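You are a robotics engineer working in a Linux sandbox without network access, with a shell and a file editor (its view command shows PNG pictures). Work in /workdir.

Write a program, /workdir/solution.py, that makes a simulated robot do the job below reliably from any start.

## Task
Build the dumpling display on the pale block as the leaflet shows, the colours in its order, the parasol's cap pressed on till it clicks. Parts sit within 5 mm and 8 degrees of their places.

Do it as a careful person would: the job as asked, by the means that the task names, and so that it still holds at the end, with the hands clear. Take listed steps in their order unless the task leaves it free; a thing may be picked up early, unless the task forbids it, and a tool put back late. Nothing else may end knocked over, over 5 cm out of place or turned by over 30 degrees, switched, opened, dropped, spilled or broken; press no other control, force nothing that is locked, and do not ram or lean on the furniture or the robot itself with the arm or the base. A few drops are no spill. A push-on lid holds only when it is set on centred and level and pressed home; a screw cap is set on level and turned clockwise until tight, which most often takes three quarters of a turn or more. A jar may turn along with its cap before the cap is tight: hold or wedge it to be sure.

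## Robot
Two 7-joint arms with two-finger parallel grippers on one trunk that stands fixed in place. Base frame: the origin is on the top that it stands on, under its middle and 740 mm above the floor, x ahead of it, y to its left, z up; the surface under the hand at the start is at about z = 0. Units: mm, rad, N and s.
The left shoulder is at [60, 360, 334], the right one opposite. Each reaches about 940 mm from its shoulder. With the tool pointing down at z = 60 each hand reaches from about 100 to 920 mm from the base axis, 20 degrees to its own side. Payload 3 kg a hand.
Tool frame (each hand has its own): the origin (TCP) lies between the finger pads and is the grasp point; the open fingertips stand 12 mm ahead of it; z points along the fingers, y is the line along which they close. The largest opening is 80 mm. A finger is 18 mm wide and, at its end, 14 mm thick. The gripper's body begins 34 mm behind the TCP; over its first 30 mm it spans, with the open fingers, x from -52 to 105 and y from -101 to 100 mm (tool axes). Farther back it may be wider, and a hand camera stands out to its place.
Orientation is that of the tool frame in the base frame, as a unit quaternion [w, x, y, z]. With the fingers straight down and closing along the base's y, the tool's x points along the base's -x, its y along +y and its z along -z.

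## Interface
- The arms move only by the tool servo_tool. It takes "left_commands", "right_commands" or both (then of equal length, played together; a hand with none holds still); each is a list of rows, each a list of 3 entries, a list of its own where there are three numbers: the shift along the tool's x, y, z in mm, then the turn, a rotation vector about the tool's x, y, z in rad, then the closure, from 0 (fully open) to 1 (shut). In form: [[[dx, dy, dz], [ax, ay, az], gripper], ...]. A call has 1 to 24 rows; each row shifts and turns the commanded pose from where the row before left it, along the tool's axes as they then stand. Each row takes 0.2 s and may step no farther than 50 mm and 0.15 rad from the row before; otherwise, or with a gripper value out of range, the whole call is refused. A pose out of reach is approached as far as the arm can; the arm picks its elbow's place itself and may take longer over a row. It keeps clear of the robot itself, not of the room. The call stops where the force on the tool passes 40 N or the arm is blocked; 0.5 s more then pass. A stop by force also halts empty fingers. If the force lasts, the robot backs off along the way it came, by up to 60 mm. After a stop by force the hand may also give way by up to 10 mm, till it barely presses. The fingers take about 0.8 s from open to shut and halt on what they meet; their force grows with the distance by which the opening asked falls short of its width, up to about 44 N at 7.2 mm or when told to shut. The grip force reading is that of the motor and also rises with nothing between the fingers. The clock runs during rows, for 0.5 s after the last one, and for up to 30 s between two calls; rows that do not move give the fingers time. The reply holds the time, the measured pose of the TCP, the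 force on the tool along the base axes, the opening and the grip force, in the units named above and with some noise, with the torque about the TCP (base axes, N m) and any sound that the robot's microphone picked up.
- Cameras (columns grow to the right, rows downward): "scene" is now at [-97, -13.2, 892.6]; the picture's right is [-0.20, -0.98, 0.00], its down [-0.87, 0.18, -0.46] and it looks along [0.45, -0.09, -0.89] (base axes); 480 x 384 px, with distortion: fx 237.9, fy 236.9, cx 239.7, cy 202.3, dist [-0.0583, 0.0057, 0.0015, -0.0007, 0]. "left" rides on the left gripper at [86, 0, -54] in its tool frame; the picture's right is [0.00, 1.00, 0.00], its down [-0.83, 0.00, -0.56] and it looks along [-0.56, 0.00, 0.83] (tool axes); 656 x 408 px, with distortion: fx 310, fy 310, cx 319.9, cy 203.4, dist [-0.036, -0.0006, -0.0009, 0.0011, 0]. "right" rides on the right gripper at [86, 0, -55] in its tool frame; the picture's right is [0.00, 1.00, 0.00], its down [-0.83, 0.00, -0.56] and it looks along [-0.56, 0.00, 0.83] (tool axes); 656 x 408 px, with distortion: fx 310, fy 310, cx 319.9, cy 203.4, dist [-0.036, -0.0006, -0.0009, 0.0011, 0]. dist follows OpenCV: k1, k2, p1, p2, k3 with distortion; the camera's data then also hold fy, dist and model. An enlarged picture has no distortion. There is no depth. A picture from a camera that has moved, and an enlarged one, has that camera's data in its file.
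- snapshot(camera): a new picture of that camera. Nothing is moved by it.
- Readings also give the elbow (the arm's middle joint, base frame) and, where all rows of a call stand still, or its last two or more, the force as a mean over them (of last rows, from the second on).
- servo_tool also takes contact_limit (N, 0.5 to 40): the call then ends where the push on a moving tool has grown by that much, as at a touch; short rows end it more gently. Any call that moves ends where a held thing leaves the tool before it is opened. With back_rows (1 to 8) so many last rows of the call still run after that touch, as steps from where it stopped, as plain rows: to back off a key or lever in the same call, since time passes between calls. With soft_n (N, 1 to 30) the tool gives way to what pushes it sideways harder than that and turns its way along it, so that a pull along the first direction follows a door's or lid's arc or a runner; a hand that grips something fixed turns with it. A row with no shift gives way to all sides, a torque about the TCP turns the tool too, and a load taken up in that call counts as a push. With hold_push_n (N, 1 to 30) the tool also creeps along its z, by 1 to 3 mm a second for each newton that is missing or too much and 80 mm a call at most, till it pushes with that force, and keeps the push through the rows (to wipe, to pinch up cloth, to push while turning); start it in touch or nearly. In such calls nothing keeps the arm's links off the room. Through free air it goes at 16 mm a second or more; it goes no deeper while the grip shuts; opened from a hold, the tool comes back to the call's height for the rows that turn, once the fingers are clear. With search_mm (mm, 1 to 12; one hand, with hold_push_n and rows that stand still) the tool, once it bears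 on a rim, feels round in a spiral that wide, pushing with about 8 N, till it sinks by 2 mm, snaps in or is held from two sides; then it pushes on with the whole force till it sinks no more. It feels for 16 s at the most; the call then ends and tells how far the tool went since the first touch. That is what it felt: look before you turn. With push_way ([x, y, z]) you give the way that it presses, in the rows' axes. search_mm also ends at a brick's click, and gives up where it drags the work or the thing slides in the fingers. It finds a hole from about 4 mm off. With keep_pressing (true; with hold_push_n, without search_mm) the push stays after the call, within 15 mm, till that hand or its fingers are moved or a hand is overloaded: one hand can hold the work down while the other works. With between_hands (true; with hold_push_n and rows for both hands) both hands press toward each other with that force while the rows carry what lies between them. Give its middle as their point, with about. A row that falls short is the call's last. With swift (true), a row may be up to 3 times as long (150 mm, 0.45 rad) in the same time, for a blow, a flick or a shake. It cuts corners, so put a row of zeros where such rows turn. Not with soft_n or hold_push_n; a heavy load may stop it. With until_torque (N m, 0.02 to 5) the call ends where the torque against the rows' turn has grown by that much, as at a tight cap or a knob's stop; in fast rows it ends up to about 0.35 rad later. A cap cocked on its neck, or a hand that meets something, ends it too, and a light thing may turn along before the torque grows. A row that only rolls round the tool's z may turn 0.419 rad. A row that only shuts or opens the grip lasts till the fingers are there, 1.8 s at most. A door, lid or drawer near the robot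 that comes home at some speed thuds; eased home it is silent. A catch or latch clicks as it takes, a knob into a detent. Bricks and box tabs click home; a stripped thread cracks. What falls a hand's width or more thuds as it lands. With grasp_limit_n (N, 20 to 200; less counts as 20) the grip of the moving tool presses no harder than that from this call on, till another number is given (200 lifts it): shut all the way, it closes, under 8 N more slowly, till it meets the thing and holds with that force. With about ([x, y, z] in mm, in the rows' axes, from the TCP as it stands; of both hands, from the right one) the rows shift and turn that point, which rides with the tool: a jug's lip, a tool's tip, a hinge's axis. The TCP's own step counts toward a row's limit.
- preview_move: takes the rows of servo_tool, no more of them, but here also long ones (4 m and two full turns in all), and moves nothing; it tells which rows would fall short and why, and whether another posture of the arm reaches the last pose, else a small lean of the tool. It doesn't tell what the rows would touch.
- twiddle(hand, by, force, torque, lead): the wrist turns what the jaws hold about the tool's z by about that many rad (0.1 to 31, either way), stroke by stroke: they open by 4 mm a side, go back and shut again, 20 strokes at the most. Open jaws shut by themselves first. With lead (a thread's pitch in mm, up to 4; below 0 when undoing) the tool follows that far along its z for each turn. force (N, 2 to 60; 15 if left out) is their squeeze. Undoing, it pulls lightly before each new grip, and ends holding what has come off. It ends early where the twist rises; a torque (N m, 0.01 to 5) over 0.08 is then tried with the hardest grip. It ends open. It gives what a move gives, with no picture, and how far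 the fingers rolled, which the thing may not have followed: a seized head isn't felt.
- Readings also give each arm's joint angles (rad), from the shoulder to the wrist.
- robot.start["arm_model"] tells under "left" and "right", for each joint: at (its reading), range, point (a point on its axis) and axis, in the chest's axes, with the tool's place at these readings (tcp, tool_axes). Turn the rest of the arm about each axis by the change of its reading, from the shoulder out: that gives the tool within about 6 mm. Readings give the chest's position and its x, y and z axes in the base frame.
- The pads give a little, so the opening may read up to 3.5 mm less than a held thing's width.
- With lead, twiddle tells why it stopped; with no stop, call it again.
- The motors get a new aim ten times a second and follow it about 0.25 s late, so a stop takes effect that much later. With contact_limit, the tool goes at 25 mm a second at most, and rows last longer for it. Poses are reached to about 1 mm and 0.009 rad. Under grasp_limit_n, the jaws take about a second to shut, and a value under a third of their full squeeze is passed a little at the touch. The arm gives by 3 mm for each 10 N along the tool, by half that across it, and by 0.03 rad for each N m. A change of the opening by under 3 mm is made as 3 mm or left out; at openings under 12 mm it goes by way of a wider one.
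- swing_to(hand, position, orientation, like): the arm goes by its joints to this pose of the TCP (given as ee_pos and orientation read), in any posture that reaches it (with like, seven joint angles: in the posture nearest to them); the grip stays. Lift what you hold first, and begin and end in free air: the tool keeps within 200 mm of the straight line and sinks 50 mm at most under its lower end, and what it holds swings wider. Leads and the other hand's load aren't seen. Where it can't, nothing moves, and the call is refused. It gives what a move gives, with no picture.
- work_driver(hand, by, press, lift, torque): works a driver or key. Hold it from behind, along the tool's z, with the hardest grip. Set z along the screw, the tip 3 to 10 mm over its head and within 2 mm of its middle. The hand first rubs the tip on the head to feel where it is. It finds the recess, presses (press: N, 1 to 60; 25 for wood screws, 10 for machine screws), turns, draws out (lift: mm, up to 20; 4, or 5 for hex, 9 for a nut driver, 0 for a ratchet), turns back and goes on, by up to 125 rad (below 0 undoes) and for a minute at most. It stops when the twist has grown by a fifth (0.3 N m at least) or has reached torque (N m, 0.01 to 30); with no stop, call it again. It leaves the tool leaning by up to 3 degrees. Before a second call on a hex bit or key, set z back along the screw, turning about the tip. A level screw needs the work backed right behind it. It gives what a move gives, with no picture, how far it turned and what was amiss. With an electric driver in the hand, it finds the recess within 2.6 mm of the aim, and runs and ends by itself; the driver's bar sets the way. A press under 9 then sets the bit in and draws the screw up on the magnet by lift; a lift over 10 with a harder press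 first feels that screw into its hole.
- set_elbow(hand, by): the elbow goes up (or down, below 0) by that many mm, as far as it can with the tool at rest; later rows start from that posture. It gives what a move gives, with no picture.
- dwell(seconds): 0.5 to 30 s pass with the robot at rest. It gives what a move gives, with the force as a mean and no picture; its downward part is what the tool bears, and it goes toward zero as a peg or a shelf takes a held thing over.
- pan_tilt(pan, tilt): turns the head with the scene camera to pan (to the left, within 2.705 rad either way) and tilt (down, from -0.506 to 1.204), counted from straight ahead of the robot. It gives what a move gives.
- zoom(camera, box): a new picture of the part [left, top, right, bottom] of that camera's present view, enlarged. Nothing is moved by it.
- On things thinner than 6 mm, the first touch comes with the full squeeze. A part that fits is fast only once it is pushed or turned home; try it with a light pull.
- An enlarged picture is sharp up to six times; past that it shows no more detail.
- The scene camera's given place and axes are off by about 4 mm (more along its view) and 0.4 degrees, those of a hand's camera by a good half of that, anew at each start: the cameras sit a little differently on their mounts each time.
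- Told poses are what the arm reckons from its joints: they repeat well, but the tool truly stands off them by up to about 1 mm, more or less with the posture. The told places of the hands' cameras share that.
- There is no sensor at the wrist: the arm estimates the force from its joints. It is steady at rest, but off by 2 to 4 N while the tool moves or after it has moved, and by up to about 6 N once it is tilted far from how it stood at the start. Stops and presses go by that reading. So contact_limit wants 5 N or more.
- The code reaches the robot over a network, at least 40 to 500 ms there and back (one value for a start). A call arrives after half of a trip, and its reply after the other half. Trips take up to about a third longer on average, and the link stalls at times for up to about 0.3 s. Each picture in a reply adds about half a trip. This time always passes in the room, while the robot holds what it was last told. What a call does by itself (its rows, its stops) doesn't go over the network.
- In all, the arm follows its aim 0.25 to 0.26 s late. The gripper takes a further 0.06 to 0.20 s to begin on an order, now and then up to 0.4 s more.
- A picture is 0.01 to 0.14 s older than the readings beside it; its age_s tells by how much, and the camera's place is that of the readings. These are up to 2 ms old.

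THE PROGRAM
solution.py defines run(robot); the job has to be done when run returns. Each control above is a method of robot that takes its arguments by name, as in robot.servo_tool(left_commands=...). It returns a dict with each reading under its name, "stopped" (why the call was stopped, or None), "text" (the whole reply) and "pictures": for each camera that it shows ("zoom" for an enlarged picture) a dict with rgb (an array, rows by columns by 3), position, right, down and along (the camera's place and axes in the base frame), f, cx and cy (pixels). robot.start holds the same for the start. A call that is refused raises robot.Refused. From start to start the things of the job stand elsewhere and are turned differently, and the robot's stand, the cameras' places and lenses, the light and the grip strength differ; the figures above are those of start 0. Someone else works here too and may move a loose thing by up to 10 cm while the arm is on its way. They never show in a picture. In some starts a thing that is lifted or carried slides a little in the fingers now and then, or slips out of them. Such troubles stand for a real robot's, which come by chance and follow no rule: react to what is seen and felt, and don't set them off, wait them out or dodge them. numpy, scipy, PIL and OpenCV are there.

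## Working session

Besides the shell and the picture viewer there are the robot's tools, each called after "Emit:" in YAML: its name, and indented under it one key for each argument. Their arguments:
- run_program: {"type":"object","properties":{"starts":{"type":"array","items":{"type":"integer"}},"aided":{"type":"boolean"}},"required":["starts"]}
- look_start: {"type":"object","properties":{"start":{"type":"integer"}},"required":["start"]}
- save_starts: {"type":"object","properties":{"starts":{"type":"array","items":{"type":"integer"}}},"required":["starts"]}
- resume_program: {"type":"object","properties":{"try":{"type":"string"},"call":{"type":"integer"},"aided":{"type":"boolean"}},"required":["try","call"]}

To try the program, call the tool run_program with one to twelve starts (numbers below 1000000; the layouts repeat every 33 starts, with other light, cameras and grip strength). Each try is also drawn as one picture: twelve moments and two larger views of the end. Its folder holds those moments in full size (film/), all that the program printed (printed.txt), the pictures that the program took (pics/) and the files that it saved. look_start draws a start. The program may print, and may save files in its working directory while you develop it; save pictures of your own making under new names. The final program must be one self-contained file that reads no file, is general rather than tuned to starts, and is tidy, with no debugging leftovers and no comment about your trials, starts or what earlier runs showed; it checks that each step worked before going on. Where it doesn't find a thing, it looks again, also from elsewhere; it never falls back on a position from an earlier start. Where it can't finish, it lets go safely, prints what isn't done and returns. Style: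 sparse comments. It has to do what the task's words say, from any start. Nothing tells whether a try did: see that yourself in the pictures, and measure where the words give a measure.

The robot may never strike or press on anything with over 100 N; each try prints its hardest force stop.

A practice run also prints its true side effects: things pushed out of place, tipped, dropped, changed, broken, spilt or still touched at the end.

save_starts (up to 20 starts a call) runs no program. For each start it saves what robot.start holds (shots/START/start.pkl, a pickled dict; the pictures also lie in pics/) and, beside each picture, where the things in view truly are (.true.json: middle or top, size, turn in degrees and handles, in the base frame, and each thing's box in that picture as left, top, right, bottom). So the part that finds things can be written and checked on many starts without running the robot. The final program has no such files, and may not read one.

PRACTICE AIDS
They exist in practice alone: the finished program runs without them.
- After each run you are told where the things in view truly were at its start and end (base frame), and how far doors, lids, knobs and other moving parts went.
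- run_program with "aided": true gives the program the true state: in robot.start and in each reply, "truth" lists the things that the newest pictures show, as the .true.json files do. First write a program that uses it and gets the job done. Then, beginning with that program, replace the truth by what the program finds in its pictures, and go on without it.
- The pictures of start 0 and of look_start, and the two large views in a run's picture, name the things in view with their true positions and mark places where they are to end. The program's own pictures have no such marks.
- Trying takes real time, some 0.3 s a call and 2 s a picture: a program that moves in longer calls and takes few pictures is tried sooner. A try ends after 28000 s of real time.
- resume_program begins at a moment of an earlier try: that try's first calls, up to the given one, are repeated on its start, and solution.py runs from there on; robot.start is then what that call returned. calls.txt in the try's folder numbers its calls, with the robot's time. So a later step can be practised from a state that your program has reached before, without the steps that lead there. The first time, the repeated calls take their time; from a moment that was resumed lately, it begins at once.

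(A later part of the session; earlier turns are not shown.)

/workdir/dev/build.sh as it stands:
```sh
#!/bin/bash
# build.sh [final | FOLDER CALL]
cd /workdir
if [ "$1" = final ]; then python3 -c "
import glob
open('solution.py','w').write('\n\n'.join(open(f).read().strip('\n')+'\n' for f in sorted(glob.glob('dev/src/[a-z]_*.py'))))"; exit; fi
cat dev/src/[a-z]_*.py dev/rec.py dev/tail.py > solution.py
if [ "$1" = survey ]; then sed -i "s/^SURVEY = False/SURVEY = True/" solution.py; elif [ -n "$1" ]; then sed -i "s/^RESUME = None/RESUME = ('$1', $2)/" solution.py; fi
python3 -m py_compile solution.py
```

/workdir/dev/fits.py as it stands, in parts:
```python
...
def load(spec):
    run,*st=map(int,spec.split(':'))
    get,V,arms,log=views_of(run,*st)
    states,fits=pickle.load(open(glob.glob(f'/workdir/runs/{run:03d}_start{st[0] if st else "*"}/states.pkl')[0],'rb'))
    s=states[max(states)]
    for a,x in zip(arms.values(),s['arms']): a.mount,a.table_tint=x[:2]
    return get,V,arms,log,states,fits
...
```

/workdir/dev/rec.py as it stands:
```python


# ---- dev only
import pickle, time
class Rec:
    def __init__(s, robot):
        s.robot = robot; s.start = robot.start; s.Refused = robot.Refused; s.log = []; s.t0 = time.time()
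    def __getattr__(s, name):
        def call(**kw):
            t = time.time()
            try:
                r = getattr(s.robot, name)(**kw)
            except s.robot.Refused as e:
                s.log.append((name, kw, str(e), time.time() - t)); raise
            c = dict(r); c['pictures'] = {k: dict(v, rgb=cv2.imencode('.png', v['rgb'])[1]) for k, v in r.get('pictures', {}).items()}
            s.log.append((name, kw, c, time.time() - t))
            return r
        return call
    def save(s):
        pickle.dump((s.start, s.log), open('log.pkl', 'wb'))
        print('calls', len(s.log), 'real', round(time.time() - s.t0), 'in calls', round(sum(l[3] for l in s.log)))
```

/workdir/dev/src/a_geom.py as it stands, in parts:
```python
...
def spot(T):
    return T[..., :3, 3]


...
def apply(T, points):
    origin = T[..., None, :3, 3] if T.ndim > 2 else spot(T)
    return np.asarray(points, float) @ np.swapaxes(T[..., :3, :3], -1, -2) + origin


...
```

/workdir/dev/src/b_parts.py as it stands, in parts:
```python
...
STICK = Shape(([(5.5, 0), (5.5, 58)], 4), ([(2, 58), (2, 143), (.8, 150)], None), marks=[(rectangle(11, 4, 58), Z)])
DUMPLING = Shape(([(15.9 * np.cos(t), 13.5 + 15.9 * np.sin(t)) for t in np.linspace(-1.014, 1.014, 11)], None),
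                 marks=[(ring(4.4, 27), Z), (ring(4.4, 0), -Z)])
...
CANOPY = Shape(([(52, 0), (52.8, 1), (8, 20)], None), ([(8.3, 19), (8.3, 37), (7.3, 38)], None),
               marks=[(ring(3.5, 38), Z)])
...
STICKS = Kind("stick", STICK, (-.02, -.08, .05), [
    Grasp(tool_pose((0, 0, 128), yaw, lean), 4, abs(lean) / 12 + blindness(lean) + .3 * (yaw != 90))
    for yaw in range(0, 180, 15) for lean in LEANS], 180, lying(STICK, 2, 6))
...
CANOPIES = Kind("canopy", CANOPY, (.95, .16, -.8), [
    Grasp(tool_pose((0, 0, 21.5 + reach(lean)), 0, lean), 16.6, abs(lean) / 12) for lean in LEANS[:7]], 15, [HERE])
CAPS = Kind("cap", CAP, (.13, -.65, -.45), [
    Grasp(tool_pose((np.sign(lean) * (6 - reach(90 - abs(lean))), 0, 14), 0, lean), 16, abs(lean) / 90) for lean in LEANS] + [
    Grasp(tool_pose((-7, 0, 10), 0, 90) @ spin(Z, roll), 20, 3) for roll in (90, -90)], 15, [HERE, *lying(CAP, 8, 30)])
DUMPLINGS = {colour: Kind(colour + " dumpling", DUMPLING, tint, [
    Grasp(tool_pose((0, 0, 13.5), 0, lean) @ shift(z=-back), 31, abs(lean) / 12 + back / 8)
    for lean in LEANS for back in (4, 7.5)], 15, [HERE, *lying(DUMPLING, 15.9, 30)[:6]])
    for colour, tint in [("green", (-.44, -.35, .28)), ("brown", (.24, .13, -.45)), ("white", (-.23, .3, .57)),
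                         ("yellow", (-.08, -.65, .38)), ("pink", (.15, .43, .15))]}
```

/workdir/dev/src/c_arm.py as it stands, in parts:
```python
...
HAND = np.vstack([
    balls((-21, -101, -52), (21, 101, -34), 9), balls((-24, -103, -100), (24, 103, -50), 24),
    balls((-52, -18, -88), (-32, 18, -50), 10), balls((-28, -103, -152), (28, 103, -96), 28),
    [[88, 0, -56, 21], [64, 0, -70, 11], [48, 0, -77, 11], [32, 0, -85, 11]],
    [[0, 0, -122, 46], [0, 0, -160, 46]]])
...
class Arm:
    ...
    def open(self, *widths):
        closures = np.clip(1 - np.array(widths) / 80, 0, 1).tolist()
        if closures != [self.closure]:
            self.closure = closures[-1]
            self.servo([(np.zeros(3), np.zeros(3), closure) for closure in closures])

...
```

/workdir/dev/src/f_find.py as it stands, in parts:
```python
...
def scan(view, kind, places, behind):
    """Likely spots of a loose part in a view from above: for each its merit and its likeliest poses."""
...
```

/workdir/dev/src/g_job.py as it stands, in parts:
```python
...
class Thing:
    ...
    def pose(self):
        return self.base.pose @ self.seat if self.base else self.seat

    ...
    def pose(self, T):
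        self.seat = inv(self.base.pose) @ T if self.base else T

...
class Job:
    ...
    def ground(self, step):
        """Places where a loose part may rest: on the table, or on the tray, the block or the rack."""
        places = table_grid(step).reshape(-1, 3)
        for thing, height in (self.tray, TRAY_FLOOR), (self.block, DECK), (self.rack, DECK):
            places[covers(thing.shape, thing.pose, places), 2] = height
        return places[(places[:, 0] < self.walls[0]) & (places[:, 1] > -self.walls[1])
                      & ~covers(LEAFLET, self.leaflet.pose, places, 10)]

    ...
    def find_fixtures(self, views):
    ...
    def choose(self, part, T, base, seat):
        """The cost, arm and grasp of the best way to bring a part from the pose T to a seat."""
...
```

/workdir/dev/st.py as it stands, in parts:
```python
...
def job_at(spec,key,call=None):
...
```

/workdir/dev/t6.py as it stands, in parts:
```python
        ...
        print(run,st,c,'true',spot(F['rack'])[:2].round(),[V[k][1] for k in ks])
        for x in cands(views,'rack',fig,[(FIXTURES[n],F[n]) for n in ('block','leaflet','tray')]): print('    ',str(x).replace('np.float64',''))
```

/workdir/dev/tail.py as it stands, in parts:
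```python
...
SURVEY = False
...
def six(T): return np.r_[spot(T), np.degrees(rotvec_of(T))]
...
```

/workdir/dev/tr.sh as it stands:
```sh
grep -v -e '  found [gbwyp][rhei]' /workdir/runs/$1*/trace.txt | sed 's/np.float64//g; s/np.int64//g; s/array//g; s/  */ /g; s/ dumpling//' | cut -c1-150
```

Emit:
run_program:
  starts: [66,67,68,69,70,71,72,73,74,75,76,77]
  aided: true

```text
start 66: the program ran to its end; ended at 79 s after 48 calls; force stops 0; side effects: none; picture: runs/024_start66/film.png
truly, at the start (base frame, mm): bamboo stick middle [405.0, -361.0, 85.0], turned -104.0 degrees; bamboo stick middle [394.0, -405.0, 85.0], turned -104.0 degrees; bamboo stick middle [383.0, -449.0, 85.0], turned -104.0 degrees; bamboo stick middle [372.0, -492.0, 85.0], turned -104.0 degrees; green dumpling middle [261.0, 207.0, 18.0], turned -113.0 degrees; white dumpling middle [400.0, 215.0, 18.0], turned -113.0 degrees; pink dumpling middle [253.0, 345.0, 18.0], turned -113.0 degrees; brown dumpling middle [318.0, 182.0, 18.0], turned -113.0 degrees; yellow dumpling middle [310.0, 321.0, 18.0], turned -113.0 degrees; green dumpling middle [367.0, 296.0, 18.0], turned -113.0 degrees; green dumpling middle [229.0, 288.0, 18.0], turned -113.0 degrees; white dumpling middle [343.0, 239.0, 18.0], turned -113.0 degrees; pink dumpling middle [375.0, 158.0, 18.0], turned -113.0 degrees; brown dumpling middle [204.0, 231.0, 18.0], turned -113.0 degrees; yellow dumpling middle [424.0, 272.0, 18.0], turned -113.0 degrees; green dumpling middle [286.0, 264.0, 18.0], turned -113.0 degrees
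truly, at the end (base frame, mm): bamboo stick middle [405.0, -361.0, 85.0], turned -104.0 degrees; bamboo stick middle [394.0, -405.0, 85.0], turned -104.0 degrees; bamboo stick middle [383.0, -449.0, 85.0], turned -104.0 degrees; bamboo stick middle [372.0, -492.0, 85.0], turned -104.0 degrees; green dumpling middle [261.0, 207.0, 18.0], turned -113.0 degrees; white dumpling middle [400.0, 215.0, 18.0], turned -113.0 degrees; pink dumpling middle [253.0, 345.0, 18.0], turned -113.0 degrees; brown dumpling middle [318.0, 182.0, 18.0], turned -113.0 degrees; yellow dumpling middle [310.0, 321.0, 18.0], turned -113.0 degrees; green dumpling middle [367.0, 296.0, 18.0], turned -113.0 degrees; green dumpling middle [229.0, 288.0, 18.0], turned -113.0 degrees; white dumpling middle [343.0, 239.0, 18.0], turned -113.0 degrees; pink dumpling middle [375.0, 158.0, 18.0], turned -113.0 degrees; brown dumpling middle [204.0, 231.0, 18.0], turned -113.0 degrees; yellow dumpling middle [424.0, 272.0, 18.0], turned -113.0 degrees; green dumpling middle [286.0, 264.0, 18.0], turned -113.0 degrees
Stopped: survey only. Not done: stick, stick, stick, stick, green dumpling, brown dumpling, green dumpling, brown dumpling, white dumpling, yellow dumpling, white dumpling, yellow dumpling, pink dumpling, green dumpling, pink dumpling, green dumpling, sign, pole, canopy, cap
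calls 48 real 312 in calls 144
robot time 46

start 67: the program ran to its end; ended at 78 s after 47 calls; force stops 0; side effects: none; picture: runs/024_start67/film.png
truly, at the start (base frame, mm): bamboo stick middle [372.0, -170.0, 85.0], turned -89.0 degrees; bamboo stick middle [373.0, -215.0, 85.0], turned -89.0 degrees; bamboo stick middle [373.0, -260.0, 85.0], turned -89.0 degrees; bamboo stick middle [374.0, -305.0, 85.0], turned -89.0 degrees; green dumpling middle [365.0, 336.0, 18.0], turned -92.0 degrees; white dumpling middle [491.0, 393.0, 18.0], turned -92.0 degrees; pink dumpling middle [308.0, 462.0, 18.0], turned -92.0 degrees; brown dumpling middle [427.0, 333.0, 18.0], turned -92.0 degrees; yellow dumpling middle [370.0, 460.0, 18.0], turned -92.0 degrees; green dumpling middle [432.0, 457.0, 18.0], turned -92.0 degrees; green dumpling middle [305.0, 400.0, 18.0], turned -92.0 degrees; white dumpling middle [429.0, 395.0, 18.0], turned -92.0 degrees; pink dumpling middle [489.0, 331.0, 18.0], turned -92.0 degrees; brown dumpling middle [303.0, 338.0, 18.0], turned -92.0 degrees; yellow dumpling middle [494.0, 455.0, 18.0], turned -92.0 degrees; green dumpling middle [367.0, 398.0, 18.0], turned -92.0 degrees
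truly, at the end (base frame, mm): bamboo stick middle [372.0, -170.0, 85.0], turned -89.0 degrees; bamboo stick middle [373.0, -215.0, 85.0], turned -89.0 degrees; bamboo stick middle [373.0, -260.0, 85.0], turned -89.0 degrees; bamboo stick middle [374.0, -305.0, 85.0], turned -89.0 degrees; green dumpling middle [365.0, 336.0, 18.0], turned -92.0 degrees; white dumpling middle [491.0, 393.0, 18.0], turned -92.0 degrees; pink dumpling middle [308.0, 462.0, 18.0], turned -92.0 degrees; brown dumpling middle [427.0, 333.0, 18.0], turned -92.0 degrees; yellow dumpling middle [370.0, 460.0, 18.0], turned -92.0 degrees; green dumpling middle [432.0, 457.0, 18.0], turned -92.0 degrees; green dumpling middle [305.0, 400.0, 18.0], turned -92.0 degrees; white dumpling middle [429.0, 395.0, 18.0], turned -92.0 degrees; pink dumpling middle [489.0, 331.0, 18.0], turned -92.0 degrees; brown dumpling middle [303.0, 338.0, 18.0], turned -92.0 degrees; yellow dumpling middle [494.0, 455.0, 18.0], turned -92.0 degrees; green dumpling middle [367.0, 398.0, 18.0], turned -92.0 degrees
Stopped: survey only. Not done: stick, stick, stick, stick, green dumpling, brown dumpling, green dumpling, brown dumpling, white dumpling, yellow dumpling, white dumpling, yellow dumpling, pink dumpling, green dumpling, pink dumpling, green dumpling, sign, pole, canopy, cap
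calls 47 real 299 in calls 133
robot time 44

start 68: the program ran to its end; ended at 79 s after 47 calls; force stops 0; side effects: none; picture: runs/024_start68/film.png
truly, at the start (base frame, mm): bamboo stick middle [425.0, -355.0, 85.0], turned -92.0 degrees; bamboo stick middle [424.0, -400.0, 85.0], turned -92.0 degrees; bamboo stick middle [422.0, -445.0, 85.0], turned -92.0 degrees; bamboo stick middle [420.0, -490.0, 85.0], turned -92.0 degrees; green dumpling middle [265.0, 195.0, 18.0], turned -105.0 degrees; white dumpling middle [401.0, 222.0, 18.0], turned -105.0 degrees; pink dumpling middle [238.0, 331.0, 18.0], turned -105.0 degrees; brown dumpling middle [325.0, 178.0, 18.0], turned -105.0 degrees; yellow dumpling middle [298.0, 314.0, 18.0], turned -105.0 degrees; green dumpling middle [358.0, 298.0, 18.0], turned -105.0 degrees; green dumpling middle [222.0, 271.0, 18.0], turned -105.0 degrees; white dumpling middle [341.0, 238.0, 18.0], turned -105.0 degrees; pink dumpling middle [385.0, 162.0, 18.0], turned -105.0 degrees; brown dumpling middle [205.0, 211.0, 18.0], turned -105.0 degrees; yellow dumpling middle [417.0, 282.0, 18.0], turned -105.0 degrees; green dumpling middle [281.0, 254.0, 18.0], turned -105.0 degrees
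truly, at the end (base frame, mm): bamboo stick middle [425.0, -355.0, 85.0], turned -92.0 degrees; bamboo stick middle [424.0, -400.0, 85.0], turned -92.0 degrees; bamboo stick middle [422.0, -445.0, 85.0], turned -92.0 degrees; bamboo stick middle [420.0, -490.0, 85.0], turned -92.0 degrees; green dumpling middle [265.0, 195.0, 18.0], turned -105.0 degrees; white dumpling middle [401.0, 222.0, 18.0], turned -105.0 degrees; pink dumpling middle [238.0, 331.0, 18.0], turned -105.0 degrees; brown dumpling middle [325.0, 178.0, 18.0], turned -105.0 degrees; yellow dumpling middle [298.0, 314.0, 18.0], turned -105.0 degrees; green dumpling middle [358.0, 298.0, 18.0], turned -105.0 degrees; green dumpling middle [222.0, 271.0, 18.0], turned -105.0 degrees; white dumpling middle [341.0, 238.0, 18.0], turned -105.0 degrees; pink dumpling middle [385.0, 162.0, 18.0], turned -105.0 degrees; brown dumpling middle [205.0, 211.0, 18.0], turned -105.0 degrees; yellow dumpling middle [417.0, 282.0, 18.0], turned -105.0 degrees; green dumpling middle [281.0, 254.0, 18.0], turned -105.0 degrees
Stopped: survey only. Not done: stick, stick, stick, stick, green dumpling, brown dumpling, green dumpling, brown dumpling, white dumpling, yellow dumpling, white dumpling, yellow dumpling, pink dumpling, green dumpling, pink dumpling, green dumpling, sign, pole, canopy, cap
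calls 47 real 312 in calls 138
robot time 41

start 69: the program did not end by itself; ended at 51 s after 35 calls; force stops 0; side effects: none; picture: runs/024_start69/film.png
truly, at the start (base frame, mm): bamboo stick middle [372.0, -378.0, 85.0], turned -81.0 degrees; bamboo stick middle [379.0, -422.0, 85.0], turned -81.0 degrees; bamboo stick middle [386.0, -467.0, 85.0], turned -81.0 degrees; bamboo stick middle [393.0, -511.0, 85.0], turned -81.0 degrees; green dumpling middle [281.0, 209.0, 18.0], turned -102.0 degrees; white dumpling middle [415.0, 245.0, 18.0], turned -102.0 degrees; pink dumpling middle [245.0, 343.0, 18.0], turned -102.0 degrees; brown dumpling middle [341.0, 197.0, 18.0], turned -102.0 degrees; yellow dumpling middle [305.0, 331.0, 18.0], turned -102.0 degrees; green dumpling middle [366.0, 318.0, 18.0], turned -102.0 degrees; green dumpling middle [232.0, 282.0, 18.0], turned -102.0 degrees; white dumpling middle [354.0, 257.0, 18.0], turned -102.0 degrees; pink dumpling middle [402.0, 184.0, 18.0], turned -102.0 degrees; brown dumpling middle [220.0, 221.0, 18.0], turned -102.0 degrees; yellow dumpling middle [427.0, 306.0, 18.0], turned -102.0 degrees; green dumpling middle [293.0, 270.0, 18.0], turned -102.0 degrees
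truly, at the end (base frame, mm): bamboo stick middle [372.0, -378.0, 85.0], turned -81.0 degrees; bamboo stick middle [379.0, -422.0, 85.0], turned -81.0 degrees; bamboo stick middle [386.0, -467.0, 85.0], turned -81.0 degrees; bamboo stick middle [393.0, -511.0, 85.0], turned -81.0 degrees; green dumpling middle [281.0, 209.0, 18.0], turned -102.0 degrees; white dumpling middle [415.0, 245.0, 18.0], turned -102.0 degrees; pink dumpling middle [245.0, 343.0, 18.0], turned -102.0 degrees; brown dumpling middle [341.0, 197.0, 18.0], turned -102.0 degrees; yellow dumpling middle [305.0, 331.0, 18.0], turned -102.0 degrees; green dumpling middle [366.0, 318.0, 18.0], turned -102.0 degrees; green dumpling middle [232.0, 282.0, 18.0], turned -102.0 degrees; white dumpling middle [354.0, 257.0, 18.0], turned -102.0 degrees; pink dumpling middle [402.0, 184.0, 18.0], turned -102.0 degrees; brown dumpling middle [220.0, 221.0, 18.0], turned -102.0 degrees; yellow dumpling middle [427.0, 306.0, 18.0], turned -102.0 degrees; green dumpling middle [293.0, 270.0, 18.0], turned -102.0 degrees

start 70: the program ran to its end; ended at 71 s after 46 calls; force stops 0; side effects: none; picture: runs/024_start70/film.png
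truly, at the start (base frame, mm): bamboo stick middle [406.0, -267.0, 85.0], turned -89.0 degrees; bamboo stick middle [406.0, -312.0, 85.0], turned -89.0 degrees; bamboo stick middle [407.0, -357.0, 85.0], turned -89.0 degrees; bamboo stick middle [408.0, -402.0, 85.0], turned -89.0 degrees; green dumpling middle [323.0, 276.0, 18.0], turned -67.0 degrees; white dumpling middle [414.0, 382.0, 18.0], turned -67.0 degrees; pink dumpling middle [218.0, 367.0, 18.0], turned -67.0 degrees; brown dumpling middle [381.0, 300.0, 18.0], turned -67.0 degrees; yellow dumpling middle [276.0, 391.0, 18.0], turned -67.0 degrees; green dumpling middle [333.0, 415.0, 18.0], turned -67.0 degrees; green dumpling middle [242.0, 310.0, 18.0], turned -67.0 degrees; white dumpling middle [357.0, 358.0, 18.0], turned -67.0 degrees; pink dumpling middle [438.0, 324.0, 18.0], turned -67.0 degrees; brown dumpling middle [266.0, 253.0, 18.0], turned -67.0 degrees; yellow dumpling middle [390.0, 439.0, 18.0], turned -67.0 degrees; green dumpling middle [300.0, 334.0, 18.0], turned -67.0 degrees
truly, at the end (base frame, mm): bamboo stick middle [406.0, -267.0, 85.0], turned -89.0 degrees; bamboo stick middle [406.0, -312.0, 85.0], turned -89.0 degrees; bamboo stick middle [407.0, -357.0, 85.0], turned -89.0 degrees; bamboo stick middle [408.0, -402.0, 85.0], turned -89.0 degrees; green dumpling middle [323.0, 276.0, 18.0], turned -67.0 degrees; white dumpling middle [414.0, 382.0, 18.0], turned -67.0 degrees; pink dumpling middle [218.0, 367.0, 18.0], turned -67.0 degrees; brown dumpling middle [381.0, 300.0, 18.0], turned -67.0 degrees; yellow dumpling middle [276.0, 391.0, 18.0], turned -67.0 degrees; green dumpling middle [333.0, 415.0, 18.0], turned -67.0 degrees; green dumpling middle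 [242.0, 310.0, 18.0], turned -67.0 degrees; white dumpling middle [357.0, 358.0, 18.0], turned -67.0 degrees; pink dumpling middle [438.0, 324.0, 18.0], turned -67.0 degrees; brown dumpling middle [266.0, 253.0, 18.0], turned -67.0 degrees; yellow dumpling middle [390.0, 439.0, 18.0], turned -67.0 degrees; green dumpling middle [300.0, 334.0, 18.0], turned -67.0 degrees
Stopped: survey only. Not done: stick, stick, stick, stick, green dumpling, brown dumpling, green dumpling, brown dumpling, white dumpling, yellow dumpling, white dumpling, yellow dumpling, pink dumpling, green dumpling, pink dumpling, green dumpling, sign, pole, canopy, cap
calls 46 real 307 in calls 240
robot time 41

start 71: the program ran to its end; ended at 75 s after 44 calls; force stops 0; side effects: none; picture: runs/024_start71/film.png
truly, at the start (base frame, mm): bamboo stick middle [288.0, -326.0, 85.0], turned -89.0 degrees; bamboo stick middle [289.0, -371.0, 85.0], turned -89.0 degrees; bamboo stick middle [290.0, -416.0, 85.0], turned -89.0 degrees; bamboo stick middle [290.0, -461.0, 85.0], turned -89.0 degrees; green dumpling middle [266.0, 245.0, 18.0], turned -91.0 degrees; white dumpling middle [391.0, 304.0, 18.0], turned -91.0 degrees; pink dumpling middle [207.0, 371.0, 18.0], turned -91.0 degrees; brown dumpling middle [328.0, 244.0, 18.0], turned -91.0 degrees; yellow dumpling middle [268.0, 369.0, 18.0], turned -91.0 degrees; green dumpling middle [330.0, 368.0, 18.0], turned -91.0 degrees; green dumpling middle [205.0, 309.0, 18.0], turned -91.0 degrees; white dumpling middle [329.0, 306.0, 18.0], turned -91.0 degrees; pink dumpling middle [390.0, 242.0, 18.0], turned -91.0 degrees; brown dumpling middle [204.0, 247.0, 18.0], turned -91.0 degrees; yellow dumpling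 middle [392.0, 366.0, 18.0], turned -91.0 degrees; green dumpling middle [267.0, 307.0, 18.0], turned -91.0 degrees
truly, at the end (base frame, mm): bamboo stick middle [288.0, -326.0, 85.0], turned -89.0 degrees; bamboo stick middle [289.0, -371.0, 85.0], turned -89.0 degrees; bamboo stick middle [290.0, -416.0, 85.0], turned -89.0 degrees; bamboo stick middle [290.0, -461.0, 85.0], turned -89.0 degrees; green dumpling middle [266.0, 245.0, 18.0], turned -91.0 degrees; white dumpling middle [391.0, 304.0, 18.0], turned -91.0 degrees; pink dumpling middle [207.0, 371.0, 18.0], turned -91.0 degrees; brown dumpling middle [328.0, 244.0, 18.0], turned -91.0 degrees; yellow dumpling middle [268.0, 369.0, 18.0], turned -91.0 degrees; green dumpling middle [330.0, 368.0, 18.0], turned -91.0 degrees; green dumpling middle [205.0, 309.0, 18.0], turned -91.0 degrees; white dumpling middle [329.0, 306.0, 18.0], turned -91.0 degrees; pink dumpling middle [390.0, 242.0, 18.0], turned -91.0 degrees; brown dumpling middle [204.0, 247.0, 18.0], turned -91.0 degrees; yellow dumpling middle [392.0, 366.0, 18.0], turned -91.0 degrees; green dumpling middle [267.0, 307.0, 18.0], turned -91.0 degrees
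Stopped: survey only. Not done: stick, stick, stick, stick, green dumpling, brown dumpling, green dumpling, brown dumpling, white dumpling, yellow dumpling, white dumpling, yellow dumpling, pink dumpling, green dumpling, pink dumpling, green dumpling, sign, pole, canopy, cap
calls 44 real 305 in calls 126
robot time 41

start 72: the program ran to its end; ended at 94 s after 58 calls; force stops 0; side effects: none; picture: runs/024_start72/film.png
truly, at the start (base frame, mm): bamboo stick middle [320.0, -332.0, 85.0], turned -59.0 degrees; bamboo stick middle [343.0, -371.0, 85.0], turned -59.0 degrees; bamboo stick middle [366.0, -410.0, 85.0], turned -59.0 degrees; bamboo stick middle [389.0, -448.0, 85.0], turned -59.0 degrees; green dumpling middle [261.0, 249.0, 18.0], turned -103.0 degrees; white dumpling middle [395.0, 282.0, 18.0], turned -103.0 degrees; pink dumpling middle [228.0, 384.0, 18.0], turned -103.0 degrees; brown dumpling middle [321.0, 236.0, 18.0], turned -103.0 degrees; yellow dumpling middle [288.0, 370.0, 18.0], turned -103.0 degrees; green dumpling middle [349.0, 356.0, 18.0], turned -103.0 degrees; green dumpling middle [214.0, 323.0, 18.0], turned -103.0 degrees; white dumpling middle [335.0, 296.0, 18.0], turned -103.0 degrees; pink dumpling middle [381.0, 222.0, 18.0], turned -103.0 degrees; brown dumpling middle [200.0, 263.0, 18.0], turned -103.0 degrees; yellow dumpling middle [409.0, 343.0, 18.0], turned -103.0 degrees; green dumpling middle [274.0, 310.0, 18.0], turned -103.0 degrees
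truly, at the end (base frame, mm): bamboo stick middle [320.0, -332.0, 85.0], turned -59.0 degrees; bamboo stick middle [343.0, -371.0, 85.0], turned -59.0 degrees; bamboo stick middle [366.0, -410.0, 85.0], turned -59.0 degrees; bamboo stick middle [389.0, -448.0, 85.0], turned -59.0 degrees; green dumpling middle [261.0, 249.0, 18.0], turned -103.0 degrees; white dumpling middle [395.0, 282.0, 18.0], turned -103.0 degrees; pink dumpling middle [228.0, 384.0, 18.0], turned -103.0 degrees; brown dumpling middle [321.0, 236.0, 18.0], turned -103.0 degrees; yellow dumpling middle [288.0, 370.0, 18.0], turned -103.0 degrees; green dumpling middle [349.0, 356.0, 18.0], turned -103.0 degrees; green dumpling middle [214.0, 323.0, 18.0], turned -103.0 degrees; white dumpling middle [335.0, 296.0, 18.0], turned -103.0 degrees; pink dumpling middle [381.0, 222.0, 18.0], turned -103.0 degrees; brown dumpling middle [200.0, 263.0, 18.0], turned -103.0 degrees; yellow dumpling middle [409.0, 343.0, 18.0], turned -103.0 degrees; green dumpling middle [274.0, 310.0, 18.0], turned -103.0 degrees
Stopped: survey only. Not done: stick, stick, stick, stick, green dumpling, brown dumpling, green dumpling, brown dumpling, white dumpling, yellow dumpling, white dumpling, yellow dumpling, pink dumpling, green dumpling, pink dumpling, green dumpling, sign, pole, canopy, cap
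calls 58 real 359 in calls 174
robot time 94

start 73: the program ran to its end; ended at 79 s after 47 calls; force stops 0; side effects: none; picture: runs/024_start73/film.png
truly, at the start (base frame, mm): bamboo stick middle [383.0, -373.0, 85.0], turned -83.0 degrees; green dumpling middle [331.0, 330.0, 18.0], turned -82.0 degrees; white dumpling middle [445.0, 409.0, 18.0], turned -82.0 degrees; brown dumpling middle [392.0, 339.0, 18.0], turned -82.0 degrees; yellow dumpling middle [313.0, 452.0, 18.0], turned -82.0 degrees; green dumpling middle [374.0, 461.0, 18.0], turned -82.0 degrees; green dumpling middle [261.0, 382.0, 18.0], turned -82.0 degrees; white dumpling middle [383.0, 400.0, 18.0], turned -82.0 degrees; pink dumpling middle [454.0, 348.0, 18.0], turned -82.0 degrees; brown dumpling middle [270.0, 321.0, 18.0], turned -82.0 degrees; yellow dumpling middle [436.0, 470.0, 18.0], turned -82.0 degrees; green dumpling middle [322.0, 391.0, 18.0], turned -82.0 degrees; blue sign middle [434.0, -251.0, 63.0], turned -83.0 degrees; parasol pole middle [445.0, -343.0, 102.0], turned -83.0 degrees; parasol canopy middle [113.0, -91.0, 19.0], turned 88.0 degrees; dumpling tray middle [353.0, 395.0, 6.0], turned -82.0 degrees
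truly, at the end (base frame, mm): bamboo stick middle [367.0, -239.0, 85.0], turned -83.0 degrees; bamboo stick middle [373.0, -284.0, 85.0], turned -83.0 degrees; bamboo stick middle [378.0, -329.0, 85.0], turned -83.0 degrees; bamboo stick middle [383.0, -373.0, 85.0], turned -83.0 degrees; green dumpling middle [331.0, 330.0, 18.0], turned -82.0 degrees; white dumpling middle [445.0, 409.0, 18.0], turned -82.0 degrees; pink dumpling middle [252.0, 443.0, 18.0], turned -82.0 degrees; brown dumpling middle [392.0, 339.0, 18.0], turned -82.0 degrees; yellow dumpling middle [313.0, 452.0, 18.0], turned -82.0 degrees; green dumpling middle [374.0, 461.0, 18.0], turned -82.0 degrees; green dumpling middle [261.0, 382.0, 18.0], turned -82.0 degrees; white dumpling middle [383.0, 400.0, 18.0], turned -82.0 degrees; pink dumpling middle [454.0, 348.0, 18.0], turned -82.0 degrees; brown dumpling middle [270.0, 321.0, 18.0], turned -82.0 degrees; yellow dumpling middle [436.0, 470.0, 18.0], turned -82.0 degrees; green dumpling middle [322.0, 391.0, 18.0], turned -82.0 degrees
Stopped: survey only. Not done: stick, stick, stick, stick, green dumpling, brown dumpling, green dumpling, brown dumpling, white dumpling, yellow dumpling, white dumpling, yellow dumpling, pink dumpling, green dumpling, pink dumpling, green dumpling, sign, pole, canopy, cap
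calls 47 real 296 in calls 126
robot time 47

start 74: the program ran to its end; ended at 81 s after 45 calls; force stops 0; side effects: none; picture: runs/024_start74/film.png
truly, at the start (base frame, mm): green dumpling middle [296.0, 164.0, 18.0], turned -78.0 degrees; white dumpling middle [405.0, 250.0, 18.0], turned -78.0 degrees; pink dumpling middle [210.0, 273.0, 18.0], turned -78.0 degrees; brown dumpling middle [356.0, 176.0, 18.0], turned -78.0 degrees; yellow dumpling middle [271.0, 286.0, 18.0], turned -78.0 degrees; green dumpling middle [332.0, 298.0, 18.0], turned -78.0 degrees; green dumpling middle [222.0, 212.0, 18.0], turned -78.0 degrees; white dumpling middle [344.0, 237.0, 18.0], turned -78.0 degrees; pink dumpling middle [417.0, 189.0, 18.0], turned -78.0 degrees; brown dumpling middle [235.0, 152.0, 18.0], turned -78.0 degrees; yellow dumpling middle [392.0, 310.0, 18.0], turned -78.0 degrees; green dumpling middle [283.0, 225.0, 18.0], turned -78.0 degrees; blue sign middle [471.0, -385.0, 63.0], turned -93.0 degrees; parasol pole middle [465.0, -477.0, 102.0], turned -93.0 degrees; display leaflet middle [597.0, -92.0, 133.0], turned -85.0 degrees; stick holder middle [436.0, -428.0, 16.0], turned -93.0 degrees
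truly, at the end (base frame, mm): bamboo stick middle [407.0, -362.0, 85.0], turned -93.0 degrees; bamboo stick middle [404.0, -406.0, 85.0], turned -93.0 degrees; bamboo stick middle [401.0, -451.0, 85.0], turned -93.0 degrees; bamboo stick middle [399.0, -496.0, 85.0], turned -93.0 degrees; green dumpling middle [296.0, 164.0, 18.0], turned -78.0 degrees; white dumpling middle [405.0, 250.0, 18.0], turned -78.0 degrees; pink dumpling middle [210.0, 273.0, 18.0], turned -78.0 degrees; brown dumpling middle [356.0, 176.0, 18.0], turned -78.0 degrees; yellow dumpling middle [271.0, 286.0, 18.0], turned -78.0 degrees; green dumpling middle [332.0, 298.0, 18.0], turned -78.0 degrees; green dumpling middle [222.0, 212.0, 18.0], turned -78.0 degrees; white dumpling middle [344.0, 237.0, 18.0], turned -78.0 degrees; pink dumpling middle [417.0, 189.0, 18.0], turned -78.0 degrees; brown dumpling middle [235.0, 152.0, 18.0], turned -78.0 degrees; yellow dumpling middle [392.0, 310.0, 18.0], turned -78.0 degrees; green dumpling middle [283.0, 225.0, 18.0], turned -78.0 degrees
Stopped: survey only. Not done: stick, stick, stick, stick, green dumpling, brown dumpling, green dumpling, brown dumpling, white dumpling, yellow dumpling, white dumpling, yellow dumpling, pink dumpling, green dumpling, pink dumpling, green dumpling, sign, pole, canopy, cap
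calls 45 real 315 in calls 141
robot time 42

start 75: the program ran to its end; ended at 91 s after 45 calls; force stops 0; side effects: none; picture: runs/024_start75/film.png
truly, at the start (base frame, mm): bamboo stick middle [397.0, -334.0, 85.0], turned -62.0 degrees; bamboo stick middle [439.0, -413.0, 85.0], turned -62.0 degrees; bamboo stick middle [460.0, -453.0, 85.0], turned -62.0 degrees; green dumpling middle [400.0, 232.0, 18.0], turned -85.0 degrees; white dumpling middle [517.0, 305.0, 18.0], turned -85.0 degrees; pink dumpling middle [327.0, 350.0, 18.0], turned -85.0 degrees; brown dumpling middle [461.0, 238.0, 18.0], turned -85.0 degrees; yellow dumpling middle [388.0, 356.0, 18.0], turned -85.0 degrees; green dumpling middle [450.0, 361.0, 18.0], turned -85.0 degrees; green dumpling middle [332.0, 288.0, 18.0], turned -85.0 degrees; white dumpling middle [456.0, 300.0, 18.0], turned -85.0 degrees; pink dumpling middle [523.0, 243.0, 18.0], turned -85.0 degrees; brown dumpling middle [338.0, 227.0, 18.0], turned -85.0 degrees; yellow dumpling middle [512.0, 367.0, 18.0], turned -85.0 degrees; green dumpling middle [394.0, 294.0, 18.0], turned -85.0 degrees; blue sign middle [464.0, -321.0, 63.0], turned -62.0 degrees
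truly, at the end (base frame, mm): bamboo stick middle [397.0, -334.0, 85.0], turned -62.0 degrees; bamboo stick middle [418.0, -373.0, 85.0], turned -62.0 degrees; bamboo stick middle [439.0, -413.0, 85.0], turned -62.0 degrees; bamboo stick middle [460.0, -453.0, 85.0], turned -62.0 degrees; green dumpling middle [400.0, 232.0, 18.0], turned -85.0 degrees; white dumpling middle [517.0, 305.0, 18.0], turned -85.0 degrees; pink dumpling middle [327.0, 350.0, 18.0], turned -85.0 degrees; brown dumpling middle [461.0, 238.0, 18.0], turned -85.0 degrees; yellow dumpling middle [388.0, 356.0, 18.0], turned -85.0 degrees; green dumpling middle [450.0, 361.0, 18.0], turned -85.0 degrees; green dumpling middle [332.0, 288.0, 18.0], turned -85.0 degrees; white dumpling middle [456.0, 300.0, 18.0], turned -85.0 degrees; pink dumpling middle [523.0, 243.0, 18.0], turned -85.0 degrees; brown dumpling middle [338.0, 227.0, 18.0], turned -85.0 degrees; yellow dumpling middle [512.0, 367.0, 18.0], turned -85.0 degrees; green dumpling middle [394.0, 294.0, 18.0], turned -85.0 degrees
Stopped: survey only. Not done: stick, stick, stick, stick, green dumpling, brown dumpling, green dumpling, brown dumpling, white dumpling, yellow dumpling, white dumpling, yellow dumpling, pink dumpling, green dumpling, pink dumpling, green dumpling, sign, pole, canopy, cap
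calls 45 real 324 in calls 142
robot time 50

start 76: the program ran to its end; ended at 76 s after 47 calls; force stops 0; side effects: none; picture: runs/024_start76/film.png
truly, at the start (base frame, mm): bamboo stick middle [343.0, -340.0, 85.0], turned -87.0 degrees; bamboo stick middle [346.0, -385.0, 85.0], turned -87.0 degrees; bamboo stick middle [348.0, -430.0, 85.0], turned -87.0 degrees; bamboo stick middle [350.0, -475.0, 85.0], turned -87.0 degrees; green dumpling middle [377.0, 195.0, 18.0], turned -91.0 degrees; white dumpling middle [502.0, 255.0, 18.0], turned -91.0 degrees; pink dumpling middle [316.0, 319.0, 18.0], turned -91.0 degrees; brown dumpling middle [439.0, 194.0, 18.0], turned -91.0 degrees; yellow dumpling middle [378.0, 319.0, 18.0], turned -91.0 degrees; green dumpling middle [440.0, 318.0, 18.0], turned -91.0 degrees; green dumpling middle [316.0, 257.0, 18.0], turned -91.0 degrees; white dumpling middle [440.0, 256.0, 18.0], turned -91.0 degrees; pink dumpling middle [501.0, 193.0, 18.0], turned -91.0 degrees; brown dumpling middle [315.0, 195.0, 18.0], turned -91.0 degrees; yellow dumpling middle [502.0, 317.0, 18.0], turned -91.0 degrees; green dumpling middle [378.0, 257.0, 18.0], turned -91.0 degrees
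truly, at the end (base frame, mm): bamboo stick middle [343.0, -340.0, 85.0], turned -87.0 degrees; bamboo stick middle [346.0, -385.0, 85.0], turned -87.0 degrees; bamboo stick middle [348.0, -430.0, 85.0], turned -87.0 degrees; bamboo stick middle [350.0, -475.0, 85.0], turned -87.0 degrees; green dumpling middle [377.0, 195.0, 18.0], turned -91.0 degrees; white dumpling middle [502.0, 255.0, 18.0], turned -91.0 degrees; pink dumpling middle [316.0, 319.0, 18.0], turned -91.0 degrees; brown dumpling middle [439.0, 194.0, 18.0], turned -91.0 degrees; yellow dumpling middle [378.0, 319.0, 18.0], turned -91.0 degrees; green dumpling middle [440.0, 318.0, 18.0], turned -91.0 degrees; green dumpling middle [316.0, 257.0, 18.0], turned -91.0 degrees; white dumpling middle [440.0, 256.0, 18.0], turned -91.0 degrees; pink dumpling middle [501.0, 193.0, 18.0], turned -91.0 degrees; brown dumpling middle [315.0, 195.0, 18.0], turned -91.0 degrees; yellow dumpling middle [502.0, 317.0, 18.0], turned -91.0 degrees; green dumpling middle [378.0, 257.0, 18.0], turned -91.0 degrees
Stopped: survey only. Not done: stick, stick, stick, stick, green dumpling, brown dumpling, green dumpling, brown dumpling, white dumpling, yellow dumpling, white dumpling, yellow dumpling, pink dumpling, green dumpling, pink dumpling, green dumpling, sign, pole, canopy, cap
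calls 47 real 301 in calls 131
robot time 42

start 77: the program ran to its end; ended at 89 s after 51 calls; force stops 0; side effects: none; picture: runs/024_start77/film.png
truly, at the start (base frame, mm): green dumpling middle [251.0, 248.0, 18.0], turned -94.0 degrees; white dumpling middle [379.0, 301.0, 18.0], turned -94.0 degrees; pink dumpling middle [199.0, 377.0, 18.0], turned -94.0 degrees; brown dumpling middle [312.0, 244.0, 18.0], turned -94.0 degrees; yellow dumpling middle [260.0, 372.0, 18.0], turned -94.0 degrees; green dumpling middle [322.0, 367.0, 18.0], turned -94.0 degrees; green dumpling middle [194.0, 315.0, 18.0], turned -94.0 degrees; white dumpling middle [317.0, 305.0, 18.0], turned -94.0 degrees; pink dumpling middle [374.0, 239.0, 18.0], turned -94.0 degrees; brown dumpling middle [189.0, 253.0, 18.0], turned -94.0 degrees; yellow dumpling middle [384.0, 362.0, 18.0], turned -94.0 degrees; green dumpling middle [256.0, 310.0, 18.0], turned -94.0 degrees; blue sign middle [288.0, -290.0, 63.0], turned -84.0 degrees; parasol pole middle [299.0, -381.0, 102.0], turned -84.0 degrees; parasol canopy middle [334.0, -544.0, 19.0], turned -87.0 degrees; parasol cap middle [370.0, -320.0, 8.0], turned -175.0 degrees
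truly, at the end (base frame, mm): bamboo stick middle [221.0, -278.0, 85.0], turned -84.0 degrees; bamboo stick middle [226.0, -322.0, 85.0], turned -84.0 degrees; bamboo stick middle [231.0, -367.0, 85.0], turned -84.0 degrees; bamboo stick middle [236.0, -412.0, 85.0], turned -84.0 degrees; green dumpling middle [251.0, 248.0, 18.0], turned -94.0 degrees; white dumpling middle [379.0, 301.0, 18.0], turned -94.0 degrees; pink dumpling middle [199.0, 377.0, 18.0], turned -94.0 degrees; brown dumpling middle [312.0, 244.0, 18.0], turned -94.0 degrees; yellow dumpling middle [260.0, 372.0, 18.0], turned -94.0 degrees; green dumpling middle [322.0, 367.0, 18.0], turned -94.0 degrees; green dumpling middle [194.0, 315.0, 18.0], turned -94.0 degrees; white dumpling middle [317.0, 305.0, 18.0], turned -94.0 degrees; pink dumpling middle [374.0, 239.0, 18.0], turned -94.0 degrees; brown dumpling middle [189.0, 253.0, 18.0], turned -94.0 degrees; yellow dumpling middle [384.0, 362.0, 18.0], turned -94.0 degrees; green dumpling middle [256.0, 310.0, 18.0], turned -94.0 degrees
Stopped: survey only. Not done: stick, stick, stick, stick, green dumpling, brown dumpling, green dumpling, brown dumpling, white dumpling, yellow dumpling, white dumpling, yellow dumpling, pink dumpling, green dumpling, pink dumpling, green dumpling, sign, pole, canopy, cap
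calls 51 real 337 in calls 153
robot time 54
```

```bash
cd /workdir; ls -la runs/024_start69; tail -3 runs/024_start69/calls.txt | cut -c1-200; cat runs/024_start69/printed.txt; dev/tr.sh 024_start69 | tail -5; free -m; nproc; cat /sys/fs/cgroup/memory.max /sys/fs/cgroup/memory.events /sys/fs/cgroup/memory.peak 2>/dev/null
```

```text
total 1332
drwxr-xr-x  4 agent agent    4096 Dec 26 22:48 .
drwxr-xr-x 49 agent agent    4096 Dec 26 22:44 ..
-rw-r--r--  1 agent agent     650 Jan  1  1970 calls.txt
drwxr-xr-x  2 agent agent    4096 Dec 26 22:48 film
-rw-r--r--  1 agent agent 1255806 Jan  1  1970 film.png
drwxr-xr-x  2 agent agent    4096 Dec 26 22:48 pics
-rw-r--r--  1 agent agent       0 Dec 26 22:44 printed.txt
-rw-r--r--  1 agent agent   79887 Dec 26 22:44 solution.py
-rw-r--r--  1 agent agent     696 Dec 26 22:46 trace.txt
33 48.5 s zoom
34 49.5 s zoom
35 50.8 s zoom
10 11s fixtures block [ 356.5 -101.2 -90.1] leaflet [600.6 -79.8 1. ] tray [ 321.5 255.5 -101.8] rack [ 409.3 -440.5 -81.4] ((744.5823332401969), (700
25 35s SURVEY 14
31 42s fixtures block [360.1 -95.6 -90.3] leaflet [599.2 -84.3 0.6] tray [ 324.7 262.8 -101.8] rack [ 412. -436.9 -81.7] ((744.5823332401969), (700))
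               total        used        free      shared  buff/cache   available
Mem:            3984         349        3425          13         432        3635
Swap:              0           0           0
2
```

```bash
cd /workdir; dmesg 2>/dev/null | tail -3; cat > /tmp/d3.py <<'EOF'
import sys; sys.path.insert(0,'/workdir')
from dev.st import *
import resource,cProfile,pstats,tracemalloc
def rss(): return resource.getrusage(0).ru_maxrss//1024
print(len(HAND),len(STICK.spheres),len(CANOPY.spheres),len(DUMPLING.spheres),rss())
get,V,arms,log,states,fits=load('24:70'); j=job_at('24:70',max(states)); print(rss())
cs=[c for c in V if log[c-1][0]=='snapshot' and log[c-1][1]['camera']=='scene']
vs=[get(cs[-1]+i) for i in range(3)]
tracemalloc.start()
def step(name,f):
    tracemalloc.reset_peak(); t=time.time(); f(); print(name,round(time.time()-t,1),tracemalloc.get_traced_memory()[1]>>20,rss())
step('fixtures',lambda:j.find_fixtures(vs))
for k in (DUMPLINGS['green'],CAPS,CANOPIES,STICKS): step('scan '+k.name,lambda:[scan(v,k,j.ground(2.5),[]) for v in vs[1:]])
for i in (0,4,16,18,19): p=j.parts[i]; step('choose '+p.name,lambda:j.choose(p,p.pose,*p.home))
tracemalloc.stop()
pr=cProfile.Profile(); pr.enable()
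for i in (0,4,16,18,19): p=j.parts[i]; j.choose(p,p.pose,*p.home)
pr.disable(); pstats.Stats(pr).sort_stats('tottime').print_stats(6)
EOF
python3 - < /tmp/d3.py 2>&1 | cut -c1-150
```

```text
77 27 77 16 87
164
fixtures 6.2 49 231
scan green dumpling 0.3 31 231
scan cap 0.5 31 231
scan canopy 0.2 31 231
scan stick 84.2 504 693
choose stick 1.0 16 693
choose green dumpling 1.1 45 693
choose sign 1.8 14 693
choose canopy 1.3 54 693
choose cap 1.7 14 693
         995946 function calls (993089 primitive calls) in 4.108 seconds

   Ordered by: internal time
   List reduced from 167 to 6 due to restriction <6>

   ncalls  tottime  percall  cumtime  percall filename:lineno(function)
      566    1.374    0.002    1.906    0.003 /workdir/dev/src/a_geom.py:113(clearance)
    59744    0.319    0.000    0.319    0.000 {method 'reduce' of 'numpy.ufunc' objects}
     1568    0.291    0.000    0.308    0.000 /workdir/dev/src/c_arm.py:53(links)
      118    0.266    0.002    1.210    0.010 /workdir/dev/src/c_arm.py:71(solve)
      110    0.265    0.002    0.265    0.002 {built-in method scipy.spatial._distance_pybind.cdist_euclidean}
      110    0.203    0.002    1.036    0.009 /workdir/dev/src/d_plan.py:7(robot_clearance)
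```

```bash
cd /workdir; cat > dev/ev.py <<'EOF'
# python3 - RUN < dev/ev.py : first survey against the truth
import sys; sys.path.insert(0,'/workdir')
from dev.st import *
import os
for d in sorted(glob.glob(f'/workdir/runs/{int(sys.argv[1]):03d}_start*')):
    st=int(d.split('start')[1])
    if not os.path.exists(d+'/states.pkl'): print(st,'no states'); continue
    s0,log=pickle.load(open(d+'/log.pkl','rb'))[:2]; states,fits=pickle.load(open(d+'/states.pkl','rb'))
    if not states: print(st,'EMPTY'); continue
    j=job_at(f'{sys.argv[1]}:{st}',min(states))
    th=[t for n,k,r,_ in log[:min(states)] if isinstance(r,dict) for t in r.get('truth',[])]
    for f in glob.glob(f'shots/{st%33}/pics/*.true.json'): th+=json.load(open(f))['things']
    def err(p,key):
        if p.seat is None: return 'MISSING'
        c=apply(p.pose,Z*p.shape.length/2); e=[np.array(t['centre'])-c for t in th if key in t['name']]
        if not e: return '?'
        e=min(e,key=norm); return round(float(norm(e[:2] if p in j.fixtures else e)),1)
    de=[err(p,p.name) for p in j.parts[4:16]]
    print(st,'calls',min(states),'dump',max(de) if all(isinstance(x,float) for x in de) else de,*[f'{p.name} {err(p,k)}' for p,k in ((j.canopy,'canopy'),(j.cap,'parasol cap'),(j.tray,'tray'),(j.rack,'holder'),(j.leaflet,'leaflet'),(j.parts[0],'stick'),(j.pole,'pole'))],'block',six(j.block.pose)[[0,1,5]].round(1),'walls',np.round(j.walls-np.array([j.block.pose[0,3],0])),'cap',None if j.cap.seat is None else (spot(j.cap.pose).round(),j.cap.pose[2,2].round(1)))
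EOF
python3 - 24 < dev/ev.py | sed 's/np.float64//g; s/array//g'
```

```text
66 calls 48 dump 2.6 canopy ? cap ? tray ? rack ? leaflet ? stick 1.9 pole ? block [359.4 -95.7 -90.1] walls [386. 700.] cap (([ 537., -319.,    8.]), (0.0))
67 calls 47 dump 2.1 canopy ? cap ? tray ? rack ? leaflet ? stick 3.5 pole ? block [359.9  55.5 -89.8] walls [389. 548.] cap (([ 584., -201.,    8.]), (0.0))
68 calls 47 dump 6.3 canopy ? cap ? tray ? rack ? leaflet ? stick 3.4 pole ? block [359.8 -94.6 -90.1] walls [390. 696.] cap (([ 369., -530.,    8.]), (0.0))
69 no states
70 calls 46 dump 2.1 canopy ? cap ? tray ? rack ? leaflet ? stick 0.5 pole ? block [359.3   4.6 -90. ] walls [385. 596.] cap (([ 257., -371.,    8.]), (0.0))
71 calls 44 dump 4.0 canopy ? cap ? tray ? rack ? leaflet ? stick 1.9 pole ? block [310.4 -44.4 -90.1] walls [388. 640.] cap (([ 389., -135.,    8.]), (0.0))
72 calls 56 dump 2.4 canopy ? cap ? tray ? rack ? leaflet ? stick 0.6 pole ? block [359.7 -45.  -90. ] walls [389. 644.] cap (([ 363., -520.,    8.]), (0.0))
73 calls 47 dump 2.2 canopy 2.0 cap ? tray ? rack ? leaflet 9.6 stick 1.6 pole 0.9 block [359.8  55.  -90. ] walls [384. 548.] cap (([ 325., -254.,    8.]), (0.0))
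74 calls 45 dump 2.3 canopy 1.0 cap 0.9 tray ? rack 2.3 leaflet 1.8 stick 0.6 pole 2.0 block [360.2 -95.1 -90. ] walls [388. 696.] cap (([ 346., -339.,    8.]), (0.0))
75 calls 45 dump 2.2 canopy ? cap ? tray ? rack ? leaflet ? stick 0.8 pole 2.0 block [310.1 -45.7 -90.1] walls [388. 648.] cap (([ 138., -140.,    8.]), (0.0))
76 calls 47 dump 1.4 canopy ? cap ? tray ? rack ? leaflet ? stick 0.8 pole ? block [359.9 -95.3 -90. ] walls [385. 692.] cap (([ 637., -376.,    8.]), (0.0))
77 calls 51 dump 5.2 canopy 1.2 cap 2.5 tray ? rack ? leaflet ? stick 1.0 pole 1.2 block [209.5 -46.  -90.3] walls [388. 644.] cap (([ 378., -320.,    8.]), (0.0))
```

```bash
cd /workdir; dev/build.sh; cat > dev/sum.sh <<'EOF'
#!/bin/bash
# sum.sh RUN [START...] : one line per run with the notable events
for d in /workdir/runs/$1_start${2:-*}; do echo; echo "== ${d##*_}"; sed 's/np.float64//g; s/np.int64//g; s/array//g; s/  */ /g; s/ dumpling//g; s/\[ /[/g' $d/trace.txt | awk '
/INSTALL/{printf " |%s:%s",$4,$1; n=$4; next}
/ take /{printf " %s",toupper(substr($5,1,1)); next}
/SURVEY/{printf " SURVEY"; next}
/beside/{if(n>=12&&n<=15||n>=18) printf " b%s",$4; next}
/held d/{s=$0; gsub(/[][]/," ",s); split(s,a," "); if(a[5]^2+a[6]^2+a[7]^2>9||a[8]^2+a[9]^2+a[10]^2>9) printf " SLID@%s(%s,%s,%s;%s,%s,%s)",$1,a[5],a[6],a[7],a[8],a[9],a[10]; next}
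/STOP/{s=$0; sub(/.*off/,"",s); gsub(/[][]/," ",s); split(s,a," "); if(a[3]>6&&n<19||$4=="None") printf " S%s",a[3]; next}
/refused/{printf " ref"; next}
/!!/{sub(/ [0-9]+s !!/,""); printf " [%s]",$0}'; done; echo
EOF
chmod +x dev/sum.sh; dev/sum.sh 023 9
```

```text
== start9
 SURVEY L SLID@55(-0.2,0.3,0.2;-0.,3.3,0.) |0:63 R S23.2 |1:91 R SLID@99(1.4,-1.1,6.2;0.3,0.5,1.3) S22.5 |2:114 R |3:131 R SLID@139(-0.3,-0.1,-1.6;0.4,-0.8,4.6) |4:146 L |5:162 L |6:177 L |7:194 L |8:209 L |9:225 L |10:239 L SLID@248(0.7,0.1,-0.5;-3.8,0.2,0.2) |11:254 L |12:269 L b0.7 |13:284 L b0.5 |14:300 L b0.8 |15:320 L b5.0 L b3.7 L b3.4 L b3.2 |16:360 R |17:378 R |18:396 R b1.3 |19:414 R b1.0
```

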